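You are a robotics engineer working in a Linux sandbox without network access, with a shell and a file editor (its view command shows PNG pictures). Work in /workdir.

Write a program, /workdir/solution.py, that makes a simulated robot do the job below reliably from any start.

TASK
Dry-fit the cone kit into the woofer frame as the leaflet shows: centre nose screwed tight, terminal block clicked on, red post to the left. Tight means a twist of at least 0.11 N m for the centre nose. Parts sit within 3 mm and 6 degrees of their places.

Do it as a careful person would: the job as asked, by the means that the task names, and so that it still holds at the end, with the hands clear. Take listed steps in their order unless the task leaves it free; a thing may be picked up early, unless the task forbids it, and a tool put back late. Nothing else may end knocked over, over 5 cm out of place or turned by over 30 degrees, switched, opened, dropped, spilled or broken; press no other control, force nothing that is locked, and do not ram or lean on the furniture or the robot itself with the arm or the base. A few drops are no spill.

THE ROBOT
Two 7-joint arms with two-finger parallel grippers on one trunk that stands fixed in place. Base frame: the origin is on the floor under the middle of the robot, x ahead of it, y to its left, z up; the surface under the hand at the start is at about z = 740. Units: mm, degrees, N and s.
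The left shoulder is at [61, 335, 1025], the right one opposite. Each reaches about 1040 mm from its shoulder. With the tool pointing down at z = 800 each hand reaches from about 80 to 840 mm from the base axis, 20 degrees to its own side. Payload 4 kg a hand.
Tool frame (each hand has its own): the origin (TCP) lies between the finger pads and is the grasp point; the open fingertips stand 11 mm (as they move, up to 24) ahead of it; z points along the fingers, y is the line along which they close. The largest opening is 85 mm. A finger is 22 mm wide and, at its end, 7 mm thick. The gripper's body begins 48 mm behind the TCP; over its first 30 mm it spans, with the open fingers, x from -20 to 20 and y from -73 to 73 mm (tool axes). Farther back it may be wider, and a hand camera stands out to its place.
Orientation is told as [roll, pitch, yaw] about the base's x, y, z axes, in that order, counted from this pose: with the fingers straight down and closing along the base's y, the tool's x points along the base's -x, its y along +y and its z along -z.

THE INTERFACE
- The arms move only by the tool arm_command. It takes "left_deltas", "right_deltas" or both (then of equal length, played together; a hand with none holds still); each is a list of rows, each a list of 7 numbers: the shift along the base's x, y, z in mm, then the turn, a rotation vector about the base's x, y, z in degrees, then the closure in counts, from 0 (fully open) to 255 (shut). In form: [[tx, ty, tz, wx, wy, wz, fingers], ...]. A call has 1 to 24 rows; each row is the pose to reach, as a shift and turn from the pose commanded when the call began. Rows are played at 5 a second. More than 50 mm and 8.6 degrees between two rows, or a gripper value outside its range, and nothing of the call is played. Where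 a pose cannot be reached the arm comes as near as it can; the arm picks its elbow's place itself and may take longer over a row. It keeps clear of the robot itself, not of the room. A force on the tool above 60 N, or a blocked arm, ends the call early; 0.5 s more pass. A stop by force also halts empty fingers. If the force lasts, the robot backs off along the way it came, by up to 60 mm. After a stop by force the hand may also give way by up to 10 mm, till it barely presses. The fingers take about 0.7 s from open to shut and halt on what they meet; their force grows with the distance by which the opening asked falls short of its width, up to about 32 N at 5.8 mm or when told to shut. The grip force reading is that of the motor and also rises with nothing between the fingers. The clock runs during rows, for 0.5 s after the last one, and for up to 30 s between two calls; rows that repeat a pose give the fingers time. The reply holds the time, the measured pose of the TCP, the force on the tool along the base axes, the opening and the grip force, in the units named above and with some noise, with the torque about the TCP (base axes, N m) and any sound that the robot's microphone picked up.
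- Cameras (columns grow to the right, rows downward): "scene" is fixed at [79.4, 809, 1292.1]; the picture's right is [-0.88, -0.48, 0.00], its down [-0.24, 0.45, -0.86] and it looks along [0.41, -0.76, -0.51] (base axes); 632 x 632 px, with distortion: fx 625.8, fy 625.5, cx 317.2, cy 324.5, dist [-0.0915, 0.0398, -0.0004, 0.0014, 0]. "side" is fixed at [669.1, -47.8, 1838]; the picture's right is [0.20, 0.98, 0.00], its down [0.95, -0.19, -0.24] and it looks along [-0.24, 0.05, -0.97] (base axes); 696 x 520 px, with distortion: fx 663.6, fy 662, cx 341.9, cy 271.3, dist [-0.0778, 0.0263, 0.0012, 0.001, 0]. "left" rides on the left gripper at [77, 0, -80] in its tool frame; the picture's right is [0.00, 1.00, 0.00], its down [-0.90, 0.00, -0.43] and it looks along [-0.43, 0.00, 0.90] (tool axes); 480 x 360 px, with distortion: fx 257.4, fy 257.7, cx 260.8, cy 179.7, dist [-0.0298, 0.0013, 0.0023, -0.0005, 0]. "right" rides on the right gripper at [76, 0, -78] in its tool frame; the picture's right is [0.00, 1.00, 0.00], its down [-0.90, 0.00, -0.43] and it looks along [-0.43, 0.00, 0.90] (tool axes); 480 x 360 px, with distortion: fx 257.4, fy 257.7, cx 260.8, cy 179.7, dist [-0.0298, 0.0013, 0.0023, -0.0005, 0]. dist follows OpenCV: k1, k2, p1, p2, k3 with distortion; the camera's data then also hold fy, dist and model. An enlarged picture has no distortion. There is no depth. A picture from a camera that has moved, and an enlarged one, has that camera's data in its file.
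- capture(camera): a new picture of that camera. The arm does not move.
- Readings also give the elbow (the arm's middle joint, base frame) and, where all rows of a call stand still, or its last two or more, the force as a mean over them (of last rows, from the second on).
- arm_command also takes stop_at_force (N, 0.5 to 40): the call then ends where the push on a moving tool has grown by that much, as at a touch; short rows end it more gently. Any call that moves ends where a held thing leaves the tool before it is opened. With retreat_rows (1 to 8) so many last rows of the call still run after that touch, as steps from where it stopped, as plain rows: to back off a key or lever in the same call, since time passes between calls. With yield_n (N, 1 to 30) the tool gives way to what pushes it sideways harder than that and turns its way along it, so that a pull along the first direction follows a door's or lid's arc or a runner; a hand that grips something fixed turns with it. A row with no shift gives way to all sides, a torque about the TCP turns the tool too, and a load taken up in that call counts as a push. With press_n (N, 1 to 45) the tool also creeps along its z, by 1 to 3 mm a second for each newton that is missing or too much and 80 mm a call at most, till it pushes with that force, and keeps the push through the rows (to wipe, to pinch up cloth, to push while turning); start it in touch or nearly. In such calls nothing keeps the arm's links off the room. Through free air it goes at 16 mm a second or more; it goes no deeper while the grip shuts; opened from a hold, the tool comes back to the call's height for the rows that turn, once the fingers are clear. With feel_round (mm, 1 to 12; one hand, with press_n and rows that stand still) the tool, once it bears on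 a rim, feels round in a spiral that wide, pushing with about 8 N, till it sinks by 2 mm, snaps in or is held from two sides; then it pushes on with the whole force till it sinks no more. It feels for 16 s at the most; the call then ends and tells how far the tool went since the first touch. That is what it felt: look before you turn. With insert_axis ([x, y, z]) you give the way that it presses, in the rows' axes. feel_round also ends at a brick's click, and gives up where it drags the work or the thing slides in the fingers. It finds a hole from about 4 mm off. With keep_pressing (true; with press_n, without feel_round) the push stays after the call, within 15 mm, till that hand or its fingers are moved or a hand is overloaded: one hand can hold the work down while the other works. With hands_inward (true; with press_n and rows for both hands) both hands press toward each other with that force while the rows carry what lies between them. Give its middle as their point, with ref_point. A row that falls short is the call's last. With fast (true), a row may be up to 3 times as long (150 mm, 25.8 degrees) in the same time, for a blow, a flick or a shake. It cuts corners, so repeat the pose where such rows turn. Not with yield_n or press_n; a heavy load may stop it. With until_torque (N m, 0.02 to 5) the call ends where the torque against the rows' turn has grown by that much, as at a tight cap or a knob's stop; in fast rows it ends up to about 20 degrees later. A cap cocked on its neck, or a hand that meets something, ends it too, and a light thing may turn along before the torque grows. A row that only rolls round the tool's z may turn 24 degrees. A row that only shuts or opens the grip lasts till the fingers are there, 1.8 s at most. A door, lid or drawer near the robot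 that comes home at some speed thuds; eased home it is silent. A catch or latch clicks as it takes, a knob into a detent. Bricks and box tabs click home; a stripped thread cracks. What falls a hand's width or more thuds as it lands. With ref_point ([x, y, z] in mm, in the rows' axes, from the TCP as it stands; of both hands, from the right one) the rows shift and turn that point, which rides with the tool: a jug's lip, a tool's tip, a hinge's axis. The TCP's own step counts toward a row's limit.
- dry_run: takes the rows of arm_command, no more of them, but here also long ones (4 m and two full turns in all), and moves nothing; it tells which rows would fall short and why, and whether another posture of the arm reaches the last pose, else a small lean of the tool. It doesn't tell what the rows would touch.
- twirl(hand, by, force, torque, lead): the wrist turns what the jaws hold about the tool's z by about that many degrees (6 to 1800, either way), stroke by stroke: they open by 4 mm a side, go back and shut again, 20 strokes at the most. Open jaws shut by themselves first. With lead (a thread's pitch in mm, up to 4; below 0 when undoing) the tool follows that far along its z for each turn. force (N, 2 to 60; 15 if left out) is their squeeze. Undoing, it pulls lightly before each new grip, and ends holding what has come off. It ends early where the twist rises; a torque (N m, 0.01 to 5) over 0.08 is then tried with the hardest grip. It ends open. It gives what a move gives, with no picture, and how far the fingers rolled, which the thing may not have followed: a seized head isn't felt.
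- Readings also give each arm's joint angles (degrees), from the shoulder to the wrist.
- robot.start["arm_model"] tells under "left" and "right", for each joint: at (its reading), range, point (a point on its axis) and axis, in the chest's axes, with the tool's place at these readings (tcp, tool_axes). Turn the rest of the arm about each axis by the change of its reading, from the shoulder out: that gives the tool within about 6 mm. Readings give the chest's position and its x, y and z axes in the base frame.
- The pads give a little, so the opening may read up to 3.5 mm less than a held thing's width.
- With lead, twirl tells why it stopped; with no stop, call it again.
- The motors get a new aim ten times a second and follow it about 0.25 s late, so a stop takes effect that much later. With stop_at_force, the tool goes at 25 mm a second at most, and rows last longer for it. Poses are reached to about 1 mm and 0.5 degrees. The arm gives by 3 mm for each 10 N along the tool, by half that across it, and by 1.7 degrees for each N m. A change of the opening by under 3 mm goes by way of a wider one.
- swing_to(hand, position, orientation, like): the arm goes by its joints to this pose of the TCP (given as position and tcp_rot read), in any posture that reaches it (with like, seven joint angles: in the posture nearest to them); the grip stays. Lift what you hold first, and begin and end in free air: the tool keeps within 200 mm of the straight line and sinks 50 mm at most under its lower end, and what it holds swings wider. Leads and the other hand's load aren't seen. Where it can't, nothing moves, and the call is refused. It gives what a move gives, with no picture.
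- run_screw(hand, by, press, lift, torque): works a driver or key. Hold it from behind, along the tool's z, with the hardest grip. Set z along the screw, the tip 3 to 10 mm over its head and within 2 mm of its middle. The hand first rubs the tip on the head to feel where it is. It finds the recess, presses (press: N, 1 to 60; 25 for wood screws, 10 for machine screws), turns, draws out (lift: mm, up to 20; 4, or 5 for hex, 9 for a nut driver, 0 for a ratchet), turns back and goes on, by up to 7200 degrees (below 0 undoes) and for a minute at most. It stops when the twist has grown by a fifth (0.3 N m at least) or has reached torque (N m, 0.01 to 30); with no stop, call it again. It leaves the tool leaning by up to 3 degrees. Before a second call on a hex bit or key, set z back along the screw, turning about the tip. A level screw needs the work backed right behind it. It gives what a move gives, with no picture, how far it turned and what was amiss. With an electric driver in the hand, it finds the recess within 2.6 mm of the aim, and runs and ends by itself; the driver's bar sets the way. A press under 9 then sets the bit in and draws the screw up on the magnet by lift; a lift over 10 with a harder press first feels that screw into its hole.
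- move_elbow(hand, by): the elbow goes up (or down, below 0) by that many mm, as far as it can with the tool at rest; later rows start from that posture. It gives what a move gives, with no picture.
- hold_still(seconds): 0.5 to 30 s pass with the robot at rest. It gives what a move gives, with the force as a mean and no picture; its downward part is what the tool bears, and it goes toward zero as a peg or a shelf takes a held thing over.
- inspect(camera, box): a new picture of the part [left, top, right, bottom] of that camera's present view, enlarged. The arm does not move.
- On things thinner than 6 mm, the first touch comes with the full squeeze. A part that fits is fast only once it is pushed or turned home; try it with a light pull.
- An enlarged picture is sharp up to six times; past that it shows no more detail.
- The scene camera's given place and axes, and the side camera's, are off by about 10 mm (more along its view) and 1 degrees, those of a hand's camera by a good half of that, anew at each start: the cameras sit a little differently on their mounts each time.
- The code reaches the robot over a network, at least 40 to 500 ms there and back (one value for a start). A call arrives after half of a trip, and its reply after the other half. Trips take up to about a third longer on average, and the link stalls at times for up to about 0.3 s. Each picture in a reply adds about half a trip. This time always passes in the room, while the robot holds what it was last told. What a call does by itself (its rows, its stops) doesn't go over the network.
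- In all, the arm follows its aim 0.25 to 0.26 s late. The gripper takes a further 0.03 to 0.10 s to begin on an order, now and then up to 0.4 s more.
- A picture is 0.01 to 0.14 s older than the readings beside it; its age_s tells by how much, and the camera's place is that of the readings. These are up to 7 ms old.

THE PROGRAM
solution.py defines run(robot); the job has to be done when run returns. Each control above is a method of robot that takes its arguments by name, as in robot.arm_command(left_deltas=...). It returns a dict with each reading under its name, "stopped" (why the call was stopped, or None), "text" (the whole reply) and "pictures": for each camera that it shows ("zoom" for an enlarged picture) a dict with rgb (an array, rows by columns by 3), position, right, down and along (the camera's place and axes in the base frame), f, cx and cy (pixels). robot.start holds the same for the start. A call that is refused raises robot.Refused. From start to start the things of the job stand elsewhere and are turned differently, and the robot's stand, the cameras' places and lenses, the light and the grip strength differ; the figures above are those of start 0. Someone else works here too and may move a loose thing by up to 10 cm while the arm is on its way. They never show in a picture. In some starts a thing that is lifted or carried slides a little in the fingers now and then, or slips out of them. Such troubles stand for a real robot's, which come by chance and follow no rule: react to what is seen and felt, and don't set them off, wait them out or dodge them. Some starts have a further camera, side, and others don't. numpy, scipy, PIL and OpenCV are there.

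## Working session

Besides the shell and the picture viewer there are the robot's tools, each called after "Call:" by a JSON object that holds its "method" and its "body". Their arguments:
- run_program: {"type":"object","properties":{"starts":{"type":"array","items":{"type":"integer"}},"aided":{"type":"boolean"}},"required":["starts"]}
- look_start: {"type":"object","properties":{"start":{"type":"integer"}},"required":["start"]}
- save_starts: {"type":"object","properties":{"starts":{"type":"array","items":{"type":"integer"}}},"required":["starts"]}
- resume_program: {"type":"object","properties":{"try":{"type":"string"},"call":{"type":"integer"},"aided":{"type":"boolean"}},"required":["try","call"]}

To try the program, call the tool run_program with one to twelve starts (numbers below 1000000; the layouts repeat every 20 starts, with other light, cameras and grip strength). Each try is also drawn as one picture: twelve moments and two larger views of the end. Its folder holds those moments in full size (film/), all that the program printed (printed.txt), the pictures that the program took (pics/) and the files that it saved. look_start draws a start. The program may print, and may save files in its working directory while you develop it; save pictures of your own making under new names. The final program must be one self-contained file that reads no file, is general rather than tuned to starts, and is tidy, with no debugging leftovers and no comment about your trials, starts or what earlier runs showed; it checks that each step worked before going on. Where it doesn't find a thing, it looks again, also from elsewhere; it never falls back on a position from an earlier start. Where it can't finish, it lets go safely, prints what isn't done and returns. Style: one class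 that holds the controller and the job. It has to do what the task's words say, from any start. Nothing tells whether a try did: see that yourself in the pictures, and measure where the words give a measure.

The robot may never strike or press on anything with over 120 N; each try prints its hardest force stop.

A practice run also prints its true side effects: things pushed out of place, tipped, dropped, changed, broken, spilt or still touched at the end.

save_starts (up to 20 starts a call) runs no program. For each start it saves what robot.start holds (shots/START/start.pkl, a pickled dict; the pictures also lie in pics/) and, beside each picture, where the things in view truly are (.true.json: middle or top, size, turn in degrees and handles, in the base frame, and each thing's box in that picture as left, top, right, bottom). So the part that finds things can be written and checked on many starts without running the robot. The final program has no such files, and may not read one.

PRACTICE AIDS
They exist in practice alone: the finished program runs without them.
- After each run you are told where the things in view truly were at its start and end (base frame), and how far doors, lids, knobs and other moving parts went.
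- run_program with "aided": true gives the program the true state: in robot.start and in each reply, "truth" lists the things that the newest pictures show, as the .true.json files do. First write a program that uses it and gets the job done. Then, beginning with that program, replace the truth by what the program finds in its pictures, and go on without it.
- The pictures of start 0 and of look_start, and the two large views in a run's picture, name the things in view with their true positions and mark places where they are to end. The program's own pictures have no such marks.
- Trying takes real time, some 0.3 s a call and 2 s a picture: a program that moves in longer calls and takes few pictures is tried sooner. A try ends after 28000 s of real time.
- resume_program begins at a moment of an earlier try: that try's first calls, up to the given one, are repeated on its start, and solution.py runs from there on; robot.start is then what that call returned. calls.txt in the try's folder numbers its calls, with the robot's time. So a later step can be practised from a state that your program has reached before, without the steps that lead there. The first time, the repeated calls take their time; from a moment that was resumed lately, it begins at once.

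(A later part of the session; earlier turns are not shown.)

Call:
{"method": "run_program", "body": {"starts": [1000,1001,1002,1003,1004,1005,1006,1007,1008,1009,1010,1011]}}

```text
start 1000: the program ran to its end; ended at 675 s after 301 calls; force stops 0; side effects: none; picture: runs/044_start1000/film.png
truly, at the start (base frame, mm): voice coil middle [595.0, -3.0, 769.0], turned 69.0 degrees; spider ring middle [417.0, 442.0, 746.0], turned -2.0 degrees; woofer cone middle [387.0, 259.0, 755.0], turned -1.0 degrees; treble cone middle [548.0, -85.0, 750.0], turned 114.0 degrees; gasket arc middle [414.0, -144.0, 745.0], turned -142.0 degrees; gasket arc middle [470.0, -403.0, 745.0], turned 118.0 degrees; gasket arc middle [543.0, -230.0, 745.0], turned 81.0 degrees; gasket arc middle [359.0, -276.0, 745.0], turned 64.0 degrees; centre nose middle [660.0, -271.0, 760.0], turned 178.0 degrees; terminal block middle [642.0, -324.0, 750.0], turned -57.0 degrees; woofer frame middle [466.0, 60.0, 782.0], turned -90.0 degrees; leaflet middle [799.0, 96.0, 873.0], turned -95.0 degrees
truly, at the end (base frame, mm): voice coil middle [480.0, 60.0, 781.0], turned 69.0 degrees; spider ring middle [480.0, 59.0, 782.0], turned -2.0 degrees; woofer cone middle [479.0, 60.0, 803.0], turned -1.0 degrees; treble cone middle [479.0, 59.0, 814.0], turned 114.0 degrees; gasket arc middle [480.0, 121.0, 820.0], turned 0.0 degrees; gasket arc middle [541.0, 59.0, 820.0], turned -91.0 degrees; gasket arc middle [417.0, 60.0, 820.0], turned 89.0 degrees; gasket arc middle [479.0, -2.0, 820.0], turned 179.0 degrees; centre nose middle [480.0, 60.0, 833.0], turned 126.0 degrees; terminal block middle [384.0, 60.0, 822.0], turned -91.0 degrees; bezel ring middle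 [360.0, 620.0, 755.0], turned -90.0 degrees; round grille middle [460.0, 620.0, 744.0], turned -90.0 degrees; torn driver middle [560.0, 620.0, 754.0], turned -90.0 degrees; driver middle [440.0, 720.0, 754.0], turned -90.0 degrees; woofer frame middle [466.0, 60.0, 782.0], turned -90.0 degrees
The gasket arc has slipped out; looking for it.
The woofer is dry-fitted.

start 1001: the program ran to its end; ended at 650 s after 300 calls; force stops 0; side effects: none; picture: runs/044_start1001/film.png
truly, at the start (base frame, mm): voice coil middle [317.0, 32.0, 769.0], turned -172.0 degrees; spider ring middle [316.0, 366.0, 746.0], turned -149.0 degrees; woofer cone middle [546.0, 275.0, 755.0], turned -111.0 degrees; treble cone middle [577.0, -85.0, 750.0], turned -76.0 degrees; gasket arc middle [435.0, -374.0, 745.0], turned 78.0 degrees; gasket arc middle [365.0, -259.0, 745.0], turned -159.0 degrees; gasket arc middle [543.0, -338.0, 745.0], turned -86.0 degrees; gasket arc middle [484.0, -95.0, 745.0], turned -129.0 degrees; centre nose middle [684.0, -200.0, 760.0], turned -164.0 degrees; terminal block middle [712.0, -281.0, 750.0], turned -27.0 degrees; woofer frame middle [466.0, 60.0, 782.0], turned -90.0 degrees; leaflet middle [761.0, 116.0, 873.0], turned -92.0 degrees
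truly, at the end (base frame, mm): voice coil middle [480.0, 60.0, 781.0], turned -173.0 degrees; spider ring middle [480.0, 61.0, 782.0], turned -149.0 degrees; woofer cone middle [479.0, 60.0, 803.0], turned -112.0 degrees; treble cone middle [479.0, 60.0, 814.0], turned -76.0 degrees; gasket arc middle [417.0, 60.0, 820.0], turned 90.0 degrees; gasket arc middle [478.0, -2.0, 820.0], turned 180.0 degrees; gasket arc middle [479.0, 121.0, 820.0], turned -1.0 degrees; gasket arc middle [542.0, 60.0, 820.0], turned -91.0 degrees; centre nose middle [480.0, 60.0, 833.0], turned 176.0 degrees; terminal block middle [384.0, 61.0, 822.0], turned -91.0 degrees; torn driver middle [560.0, 620.0, 754.0], turned -90.0 degrees; woofer frame middle [466.0, 60.0, 782.0], turned -90.0 degrees
The woofer is dry-fitted.

start 1002: the program ran to its end; ended at 640 s after 317 calls; force stops 0; side effects: none; picture: runs/044_start1002/film.png
truly, at the start (base frame, mm): voice coil middle [402.0, 172.0, 769.0], turned 53.0 degrees; spider ring middle [421.0, 269.0, 746.0], turned -99.0 degrees; woofer cone middle [613.0, 302.0, 755.0], turned -43.0 degrees; treble cone middle [549.0, -131.0, 750.0], turned -160.0 degrees; gasket arc middle [418.0, -334.0, 745.0], turned 95.0 degrees; gasket arc middle [672.0, -322.0, 745.0], turned -169.0 degrees; gasket arc middle [415.0, 19.0, 745.0], turned 83.0 degrees; gasket arc middle [465.0, -185.0, 745.0], turned -76.0 degrees; centre nose middle [731.0, -136.0, 760.0], turned -140.0 degrees; terminal block middle [677.0, -113.0, 750.0], turned 132.0 degrees; woofer frame middle [566.0, 60.0, 782.0], turned -90.0 degrees
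truly, at the end (base frame, mm): voice coil middle [581.0, 61.0, 781.0], turned 49.0 degrees; spider ring middle [582.0, 60.0, 782.0], turned -100.0 degrees; woofer cone middle [580.0, 61.0, 803.0], turned -45.0 degrees; treble cone middle [580.0, 60.0, 814.0], turned -162.0 degrees; gasket arc middle [520.0, 62.0, 820.0], turned 88.0 degrees; gasket arc middle [578.0, -1.0, 820.0], turned 178.0 degrees; gasket arc middle [583.0, 123.0, 820.0], turned -2.0 degrees; gasket arc middle [642.0, 57.0, 820.0], turned -92.0 degrees; centre nose middle [580.0, 60.0, 833.0], turned -135.0 degrees; terminal block middle [484.0, 63.0, 822.0], turned -92.0 degrees; bezel ring middle [460.0, 620.0, 755.0], turned -90.0 degrees; round grille middle [560.0, 620.0, 744.0], turned -90.0 degrees; torn driver middle [660.0, 620.0, 754.0], turned -90.0 degrees; driver middle [540.0, 720.0, 754.0], turned -90.0 degrees
The woofer is dry-fitted.

start 1003: the program ran to its end; ended at 683 s after 314 calls; force stops 0; side effects: none; picture: runs/044_start1003/film.png
truly, at the start (base frame, mm): voice coil middle [343.0, 93.0, 769.0], turned -148.0 degrees; spider ring middle [571.0, 370.0, 746.0], turned -31.0 degrees; woofer cone middle [487.0, 207.0, 755.0], turned -17.0 degrees; treble cone middle [528.0, -120.0, 750.0], turned -11.0 degrees; gasket arc middle [414.0, -196.0, 745.0], turned 140.0 degrees; gasket arc middle [378.0, -294.0, 745.0], turned 178.0 degrees; gasket arc middle [666.0, -111.0, 745.0], turned -122.0 degrees; gasket arc middle [622.0, -339.0, 745.0], turned -56.0 degrees; centre nose middle [595.0, -238.0, 760.0], turned -89.0 degrees; terminal block middle [780.0, -258.0, 750.0], turned -82.0 degrees; woofer frame middle [516.0, 10.0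, 782.0], turned -90.0 degrees
truly, at the end (base frame, mm): voice coil middle [530.0, 9.0, 781.0], turned -149.0 degrees; spider ring middle [530.0, 9.0, 782.0], turned -31.0 degrees; woofer cone middle [529.0, 9.0, 803.0], turned -17.0 degrees; treble cone middle [529.0, 9.0, 814.0], turned -12.0 degrees; gasket arc middle [468.0, 9.0, 820.0], turned 89.0 degrees; gasket arc middle [528.0, -52.0, 820.0], turned 179.0 degrees; gasket arc middle [591.0, 9.0, 820.0], turned -91.0 degrees; gasket arc middle [529.0, 70.0, 820.0], turned -1.0 degrees; centre nose middle [530.0, 9.0, 833.0], turned -82.0 degrees; terminal block middle [434.0, 10.0, 822.0], turned -91.0 degrees; bezel ring middle [410.0, 570.0, 755.0], turned -90.0 degrees; round grille middle [510.0, 570.0, 744.0], turned -90.0 degrees; torn driver middle [610.0, 570.0, 754.0], turned -90.0 degrees; driver middle [490.0, 670.0, 754.0], turned -90.0 degrees
The gasket arc was not caught; looking for it.
The woofer is dry-fitted.

start 1004: the program ran to its end; ended at 1073 s after 445 calls; force stops 0; side effects: none; picture: runs/044_start1004/film.png
truly, at the start (base frame, mm): voice coil middle [379.0, 234.0, 769.0], turned 60.0 degrees; spider ring middle [277.0, 303.0, 746.0], turned -95.0 degrees; woofer cone middle [516.0, 346.0, 755.0], turned -94.0 degrees; treble cone middle [562.0, 4.0, 750.0], turned -35.0 degrees; gasket arc middle [300.0, -147.0, 745.0], turned 76.0 degrees; gasket arc middle [381.0, -444.0, 745.0], turned -157.0 degrees; gasket arc middle [406.0, -340.0, 745.0], turned 86.0 degrees; gasket arc middle [394.0, -197.0, 745.0], turned -35.0 degrees; centre nose middle [544.0, -210.0, 760.0], turned -97.0 degrees; terminal block middle [591.0, -265.0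, 750.0], turned -97.0 degrees; woofer frame middle [416.0, 10.0, 782.0], turned -90.0 degrees; leaflet middle [730.0, -62.0, 873.0], turned -89.0 degrees
truly, at the end (base frame, mm): voice coil middle [430.0, 10.0, 781.0], turned 54.0 degrees; spider ring middle [430.0, 10.0, 782.0], turned -91.0 degrees; woofer cone middle [430.0, 10.0, 803.0], turned -90.0 degrees; treble cone middle [431.0, 10.0, 814.0], turned -33.0 degrees; gasket arc middle [493.0, 11.0, 820.0], turned -90.0 degrees; gasket arc middle [430.0, -52.0, 820.0], turned 179.0 degrees; gasket arc middle [368.0, 10.0, 820.0], turned 90.0 degrees; gasket arc middle [431.0, 72.0, 820.0], turned 0.0 degrees; centre nose middle [430.0, 9.0, 833.0], turned -98.0 degrees; terminal block middle [335.0, 11.0, 821.0], turned -91.0 degrees; round grille middle [410.0, 570.0, 744.0], turned -90.0 degrees; bezel ring middle [310.0, 570.0, 755.0], turned -90.0 degrees; torn driver middle [510.0, 570.0, 754.0], turned -90.0 degrees; driver middle [390.0, 670.0, 754.0], turned -90.0 degrees
The gasket arc is set down for a new grip.
The terminal block has slipped out; looking for it.
The terminal block is set down for a new grip.
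The woofer is dry-fitted.

start 1005: the program ran to its end; ended at 738 s after 349 calls; force stops 0; side effects: none; picture: runs/044_start1005/film.png
truly, at the start (base frame, mm): voice coil middle [411.0, 412.0, 769.0], turned 47.0 degrees; spider ring middle [295.0, 251.0, 746.0], turned 11.0 degrees; woofer cone middle [454.0, 220.0, 755.0], turned 166.0 degrees; treble cone middle [501.0, -117.0, 750.0], turned -17.0 degrees; gasket arc middle [423.0, -190.0, 745.0], turned 100.0 degrees; gasket arc middle [318.0, -203.0, 745.0], turned -138.0 degrees; gasket arc middle [260.0, -3.0, 745.0], turned -117.0 degrees; gasket arc middle [630.0, -233.0, 745.0], turned 180.0 degrees; centre nose middle [365.0, -313.0, 760.0], turned -88.0 degrees; terminal block middle [511.0, -328.0, 750.0], turned 96.0 degrees; woofer frame middle [416.0, 10.0, 782.0], turned -90.0 degrees; leaflet middle [758.0, 25.0, 873.0], turned -91.0 degrees
truly, at the end (base frame, mm): voice coil middle [430.0, 10.0, 781.0], turned 52.0 degrees; spider ring middle [430.0, 11.0, 782.0], turned 9.0 degrees; woofer cone middle [429.0, 11.0, 803.0], turned 163.0 degrees; treble cone middle [429.0, 11.0, 814.0], turned -17.0 degrees; gasket arc middle [368.0, 11.0, 820.0], turned 90.0 degrees; gasket arc middle [491.0, 10.0, 820.0], turned -91.0 degrees; gasket arc middle [429.0, 73.0, 820.0], turned 1.0 degrees; gasket arc middle [429.0, -51.0, 820.0], turned 179.0 degrees; centre nose middle [430.0, 10.0, 833.0], turned -120.0 degrees; terminal block middle [334.0, 11.0, 822.0], turned -90.0 degrees; round grille middle [410.0, 570.0, 744.0], turned -90.0 degrees; bezel ring middle [310.0, 570.0, 755.0], turned -90.0 degrees; torn driver middle [510.0, 570.0, 754.0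], turned -90.0 degrees; driver middle [390.0, 670.0, 754.0], turned -90.0 degrees
The voice coil is set down for a new grip.
The spider ring was not caught; looking for it.
The woofer is dry-fitted.

start 1006: the program ran to its end; ended at 710 s after 361 calls; force stops 0; side effects: none; picture: runs/044_start1006/film.png
truly, at the start (base frame, mm): voice coil middle [361.0, 161.0, 769.0], turned -124.0 degrees; spider ring middle [267.0, 259.0, 746.0], turned 145.0 degrees; woofer cone middle [479.0, 318.0, 755.0], turned -149.0 degrees; treble cone middle [496.0, -221.0, 750.0], turned -135.0 degrees; gasket arc middle [309.0, -172.0, 745.0], turned 67.0 degrees; gasket arc middle [236.0, -103.0, 745.0], turned -86.0 degrees; gasket arc middle [444.0, -120.0, 745.0], turned -26.0 degrees; gasket arc middle [329.0, -295.0, 745.0], turned -111.0 degrees; centre nose middle [563.0, -269.0, 760.0], turned 155.0 degrees; terminal block middle [614.0, -260.0, 750.0], turned 38.0 degrees; woofer frame middle [416.0, 10.0, 782.0], turned -90.0 degrees; leaflet middle [759.0, 39.0, 873.0], turned -86.0 degrees
truly, at the end (base frame, mm): voice coil middle [428.0, 10.0, 781.0], turned -126.0 degrees; spider ring middle [428.0, 10.0, 782.0], turned 143.0 degrees; woofer cone middle [428.0, 10.0, 803.0], turned -150.0 degrees; treble cone middle [428.0, 10.0, 814.0], turned -134.0 degrees; gasket arc middle [366.0, 11.0, 820.0], turned 89.0 degrees; gasket arc middle [489.0, 8.0, 820.0], turned -92.0 degrees; gasket arc middle [430.0, 71.0, 820.0], turned -1.0 degrees; gasket arc middle [427.0, -52.0, 820.0], turned 178.0 degrees; centre nose middle [428.0, 9.0, 833.0], turned 164.0 degrees; terminal block middle [332.0, 11.0, 822.0], turned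 -91.0 degrees; round grille middle [410.0, 570.0, 744.0], turned -90.0 degrees; bezel ring middle [310.0, 570.0, 755.0], turned -90.0 degrees; torn driver middle [510.0, 570.0, 754.0], turned -90.0 degrees; driver middle [390.0, 670.0, 754.0], turned -90.0 degrees
The centre nose is set down for a new grip.
The gasket arc has slipped out; looking for it.
The woofer is dry-fitted.

start 1007: the program ran to its end; ended at 767 s after 318 calls; force stops 0; side effects: none; picture: runs/044_start1007/film.png
truly, at the start (base frame, mm): voice coil middle [536.0, 89.0, 769.0], turned 59.0 degrees; spider ring middle [399.0, 273.0, 746.0], turned -167.0 degrees; woofer cone middle [561.0, 291.0, 755.0], turned 56.0 degrees; treble cone middle [457.0, -219.0, 750.0], turned -96.0 degrees; gasket arc middle [317.0, -14.0, 745.0], turned -62.0 degrees; gasket arc middle [389.0, -449.0, 745.0], turned -96.0 degrees; gasket arc middle [661.0, -311.0, 745.0], turned -38.0 degrees; gasket arc middle [312.0, -137.0, 745.0], turned -119.0 degrees; centre nose middle [636.0, -179.0, 760.0], turned -34.0 degrees; terminal block middle [443.0, -367.0, 750.0], turned -144.0 degrees; woofer frame middle [467.0, -40.0, 782.0], turned -90.0 degrees; leaflet middle [789.0, 46.0, 873.0], turned -93.0 degrees; torn driver middle [560.0, 520.0, 754.0], turned -90.0 degrees; round grille middle [460.0, 520.0, 744.0], turned -90.0 degrees
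truly, at the end (base frame, mm): voice coil middle [480.0, -40.0, 781.0], turned 59.0 degrees; spider ring middle [480.0, -40.0, 782.0], turned -167.0 degrees; woofer cone middle [480.0, -40.0, 803.0], turned 56.0 degrees; treble cone middle [480.0, -41.0, 814.0], turned -95.0 degrees; gasket arc middle [419.0, -40.0, 820.0], turned 90.0 degrees; gasket arc middle [480.0, -102.0, 820.0], turned 179.0 degrees; gasket arc middle [482.0, 21.0, 820.0], turned -1.0 degrees; gasket arc middle [542.0, -41.0, 820.0], turned -91.0 degrees; centre nose middle [480.0, -40.0, 833.0], turned -71.0 degrees; terminal block middle [384.0, -39.0, 822.0], turned -91.0 degrees; bezel ring middle [360.0, 520.0, 755.0], turned -90.0 degrees; round grille middle [460.0, 520.0, 744.0], turned -90.0 degrees; torn driver middle [560.0, 520.0, 754.0], turned -90.0 degrees; driver middle [440.0, 620.0, 754.0], turned -90.0 degrees
The gasket arc was not caught; looking for it.
The woofer is dry-fitted.

start 1008: the program ran to its end; ended at 631 s after 286 calls; force stops 0; side effects: none; picture: runs/044_start1008/film.png
truly, at the start (base frame, mm): voice coil middle [549.0, 216.0, 769.0], turned -137.0 degrees; spider ring middle [311.0, 338.0, 746.0], turned 2.0 degrees; woofer cone middle [475.0, 370.0, 755.0], turned -158.0 degrees; treble cone middle [577.0, -20.0, 750.0], turned 116.0 degrees; gasket arc middle [277.0, 121.0, 745.0], turned -107.0 degrees; gasket arc middle [413.0, -399.0, 745.0], turned -79.0 degrees; gasket arc middle [471.0, -84.0, 745.0], turned 160.0 degrees; gasket arc middle [314.0, -120.0, 745.0], turned 70.0 degrees; centre nose middle [527.0, -217.0, 760.0], turned -19.0 degrees; terminal block middle [393.0, -237.0, 750.0], turned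 86.0 degrees; woofer frame middle [416.0, 60.0, 782.0], turned -90.0 degrees; leaflet middle [759.0, 13.0, 873.0], turned -93.0 degrees
truly, at the end (base frame, mm): voice coil middle [429.0, 60.0, 781.0], turned -135.0 degrees; spider ring middle [429.0, 60.0, 782.0], turned 1.0 degrees; woofer cone middle [429.0, 61.0, 803.0], turned -159.0 degrees; treble cone middle [430.0, 60.0, 814.0], turned 117.0 degrees; gasket arc middle [429.0, 122.0, 820.0], turned 0.0 degrees; gasket arc middle [492.0, 60.0, 820.0], turned -90.0 degrees; gasket arc middle [429.0, -1.0, 820.0], turned 179.0 degrees; gasket arc middle [368.0, 60.0, 820.0], turned 90.0 degrees; centre nose middle [430.0, 60.0, 833.0], turned -35.0 degrees; terminal block middle [334.0, 61.0, 822.0], turned -90.0 degrees; round grille middle [410.0, 620.0, 744.0], turned -90.0 degrees; bezel ring middle [310.0, 620.0, 755.0], turned -90.0 degrees; torn driver middle [510.0, 620.0, 754.0], turned -90.0 degrees; woofer frame middle [416.0, 60.0, 782.0], turned -91.0 degrees
The woofer is dry-fitted.

start 1009: the program ran to its end; ended at 651 s after 295 calls; force stops 0; side effects: none; picture: runs/044_start1009/film.png
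truly, at the start (base frame, mm): voice coil middle [315.0, 287.0, 769.0], turned -98.0 degrees; spider ring middle [376.0, 404.0, 746.0], turned -37.0 degrees; woofer cone middle [488.0, 244.0, 755.0], turned 105.0 degrees; treble cone middle [617.0, -57.0, 750.0], turned 106.0 degrees; gasket arc middle [445.0, -251.0, 745.0], turned 10.0 degrees; gasket arc middle [325.0, -266.0, 745.0], turned -27.0 degrees; gasket arc middle [515.0, -84.0, 745.0], turned 46.0 degrees; gasket arc middle [563.0, -214.0, 745.0], turned 106.0 degrees; centre nose middle [710.0, -152.0, 760.0], turned 85.0 degrees; terminal block middle [681.0, -204.0, 750.0], turned -64.0 degrees; woofer frame middle [466.0, 60.0, 782.0], turned -90.0 degrees; leaflet middle [790.0, 109.0, 873.0], turned -97.0 degrees
truly, at the end (base frame, mm): voice coil middle [480.0, 60.0, 781.0], turned -98.0 degrees; spider ring middle [480.0, 60.0, 782.0], turned -37.0 degrees; woofer cone middle [479.0, 61.0, 803.0], turned 105.0 degrees; treble cone middle [480.0, 60.0, 814.0], turned 106.0 degrees; gasket arc middle [417.0, 61.0, 820.0], turned 89.0 degrees; gasket arc middle [481.0, 122.0, 820.0], turned 0.0 degrees; gasket arc middle [541.0, 58.0, 820.0], turned -91.0 degrees; gasket arc middle [478.0, -2.0, 820.0], turned 179.0 degrees; centre nose middle [480.0, 60.0, 833.0], turned 32.0 degrees; terminal block middle [384.0, 61.0, 822.0], turned -91.0 degrees; bezel ring middle [360.0, 620.0, 755.0], turned -90.0 degrees; round grille middle [460.0, 620.0, 744.0], turned -90.0 degrees; torn driver middle [560.0, 620.0, 754.0], turned -90.0 degrees; driver middle [440.0, 720.0, 754.0], turned -90.0 degrees; woofer frame middle [466.0, 60.0, 782.0], turned -91.0 degrees
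The woofer is dry-fitted.

start 1010: the program ran to its end; ended at 647 s after 281 calls; force stops 0; side effects: none; picture: runs/044_start1010/film.png
truly, at the start (base frame, mm): voice coil middle [499.0, 69.0, 769.0], turned -2.0 degrees; spider ring middle [406.0, 268.0, 746.0], turned 9.0 degrees; woofer cone middle [541.0, 257.0, 755.0], turned 0.0 degrees; treble cone middle [634.0, -258.0, 750.0], turned 60.0 degrees; gasket arc middle [359.0, -267.0, 745.0], turned -73.0 degrees; gasket arc middle [595.0, -431.0, 745.0], turned -91.0 degrees; gasket arc middle [451.0, -238.0, 745.0], turned -51.0 degrees; gasket arc middle [428.0, -458.0, 745.0], turned 139.0 degrees; centre nose middle [611.0, -186.0, 760.0], turned 4.0 degrees; terminal block middle [533.0, -323.0, 750.0], turned -103.0 degrees; woofer frame middle [467.0, -40.0, 782.0], turned -90.0 degrees; leaflet middle [799.0, 92.0, 873.0], turned -92.0 degrees
truly, at the end (base frame, mm): voice coil middle [480.0, -40.0, 781.0], turned 3.0 degrees; spider ring middle [480.0, -40.0, 782.0], turned 9.0 degrees; woofer cone middle [480.0, -40.0, 803.0], turned 0.0 degrees; treble cone middle [480.0, -40.0, 814.0], turned 57.0 degrees; gasket arc middle [481.0, -101.0, 820.0], turned 179.0 degrees; gasket arc middle [481.0, 22.0, 820.0], turned 0.0 degrees; gasket arc middle [543.0, -40.0, 820.0], turned -90.0 degrees; gasket arc middle [419.0, -40.0, 820.0], turned 90.0 degrees; centre nose middle [480.0, -40.0, 833.0], turned -48.0 degrees; terminal block middle [384.0, -39.0, 821.0], turned -90.0 degrees; bezel ring middle [360.0, 520.0, 755.0], turned -90.0 degrees; round grille middle [460.0, 520.0, 744.0], turned -90.0 degrees; torn driver middle [560.0, 520.0, 754.0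], turned -90.0 degrees; driver middle [440.0, 620.0, 754.0], turned -90.0 degrees
The woofer is dry-fitted.

start 1011: the program ran to its end; ended at 620 s after 286 calls; force stops 0; side effects: none; picture: runs/044_start1011/film.png
truly, at the start (base frame, mm): voice coil middle [412.0, 182.0, 769.0], turned -105.0 degrees; spider ring middle [339.0, 482.0, 746.0], turned 157.0 degrees; woofer cone middle [542.0, 311.0, 755.0], turned 62.0 degrees; treble cone middle [598.0, -122.0, 750.0], turned 82.0 degrees; gasket arc middle [312.0, 226.0, 745.0], turned 113.0 degrees; gasket arc middle [304.0, -159.0, 745.0], turned -89.0 degrees; gasket arc middle [477.0, -245.0, 745.0], turned -52.0 degrees; gasket arc middle [454.0, -134.0, 745.0], turned 144.0 degrees; centre nose middle [527.0, -54.0, 760.0], turned -27.0 degrees; terminal block middle [552.0, -187.0, 750.0], turned 23.0 degrees; woofer frame middle [466.0, 60.0, 782.0], turned -90.0 degrees; torn driver middle [560.0, 620.0, 754.0], turned -90.0 degrees; round grille middle [460.0, 620.0, 744.0], turned -90.0 degrees; bezel ring middle [360.0, 620.0, 755.0], turned -90.0 degrees
truly, at the end (base frame, mm): voice coil middle [480.0, 60.0, 781.0], turned -106.0 degrees; spider ring middle [480.0, 60.0, 782.0], turned 162.0 degrees; woofer cone middle [480.0, 60.0, 803.0], turned 62.0 degrees; treble cone middle [480.0, 60.0, 814.0], turned 86.0 degrees; gasket arc middle [418.0, 60.0, 820.0], turned 90.0 degrees; gasket arc middle [480.0, 122.0, 820.0], turned 0.0 degrees; gasket arc middle [540.0, 59.0, 820.0], turned -91.0 degrees; gasket arc middle [479.0, -1.0, 820.0], turned -180.0 degrees; centre nose middle [480.0, 60.0, 833.0], turned -25.0 degrees; terminal block middle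 [384.0, 60.0, 822.0], turned -91.0 degrees; bezel ring middle [360.0, 620.0, 755.0], turned -90.0 degrees; round grille middle [460.0, 620.0, 744.0], turned -90.0 degrees; torn driver middle [560.0, 620.0, 754.0], turned -90.0 degrees; driver middle [440.0, 720.0, 754.0], turned -90.0 degrees; woofer frame middle [467.0, 60.0, 782.0], turned -90.0 degrees
The woofer is dry-fitted.
```

View /workdir/runs/044_start1004/film.png

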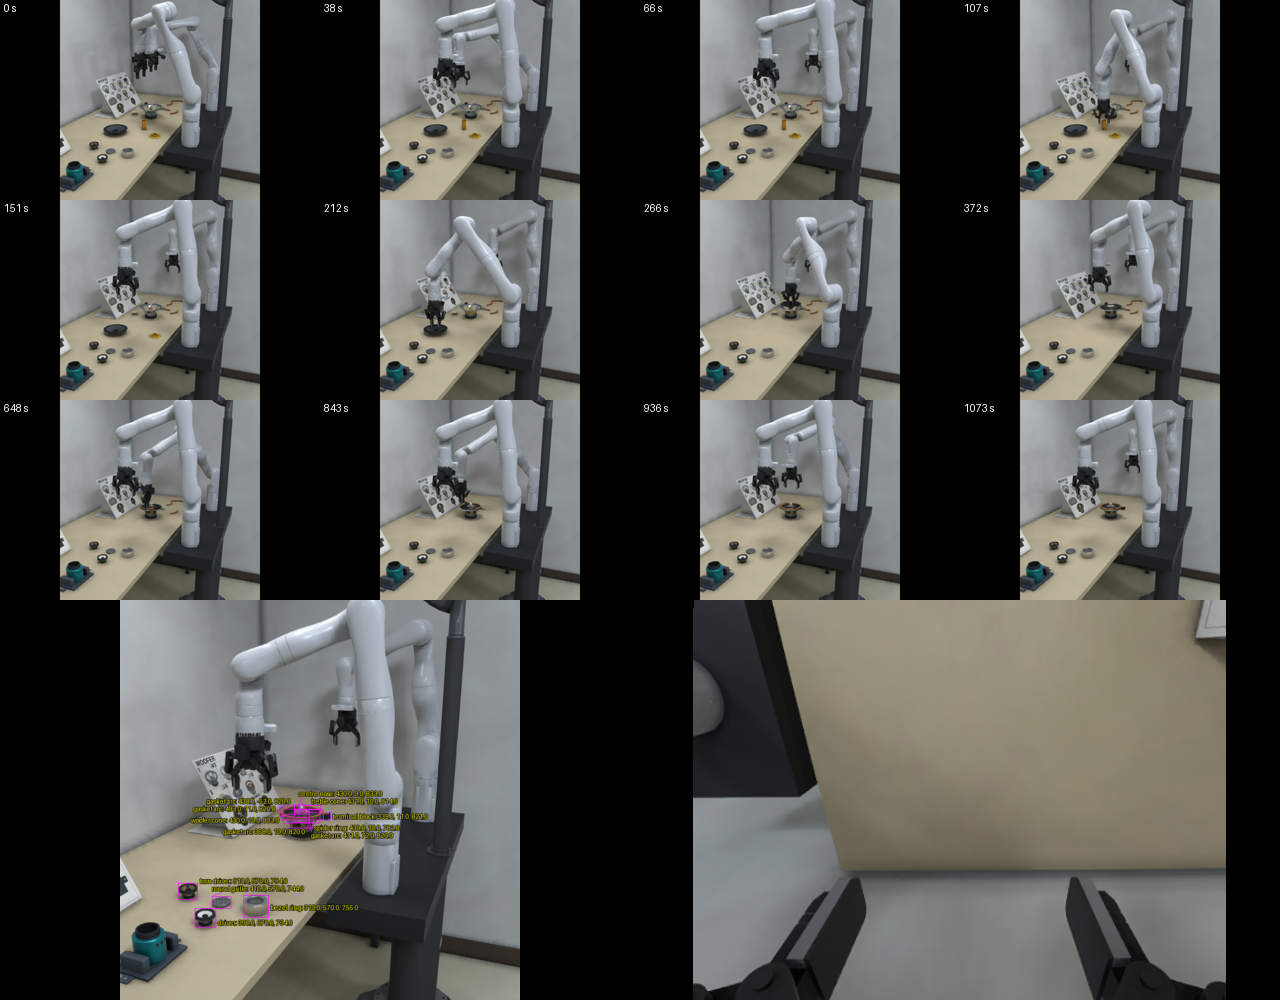

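```bash
cd /workdir && cp -r src src_044 && cp solution.py solution_044.py && ls runs/044_start1004/film && ls runs/044_start1004/pics | tail -5
```

```text
00_0s.png
01_38s.png
02_66s.png
03_107s.png
04_151s.png
05_212s.png
06_266s.png
07_372s.png
08_648s.png
09_843s.png
10_936s.png
11_1073s.png
485_zoom.png
493_zoom.json
493_zoom.png
495_zoom.json
495_zoom.png
```

```bash
cd /workdir && cat > endm.py <<'EOF'
import sys,glob,cv2,numpy as np
ims=[]
for d in sorted(glob.glob(f'runs/{sys.argv[1]}_start*')):
    f=sorted(glob.glob(d+'/pics/*_zoom.png'),key=lambda p:int(p.split('/')[-1].split('_')[0]))[-1]
    im=cv2.resize(cv2.imread(f),(440,330),interpolation=cv2.INTER_AREA)
    cv2.putText(im,d.split('start')[1],(5,20),0,0.7,(0,0,255),2); ims.append(im)
while len(ims)%4: ims.append(ims[0]*0)
cv2.imwrite(f'pics/end_{sys.argv[1]}.png',np.vstack([np.hstack(ims[i:i+4]) for i in range(0,len(ims),4)]))
EOF
python endm.py 044
```

```text
(no output)
```

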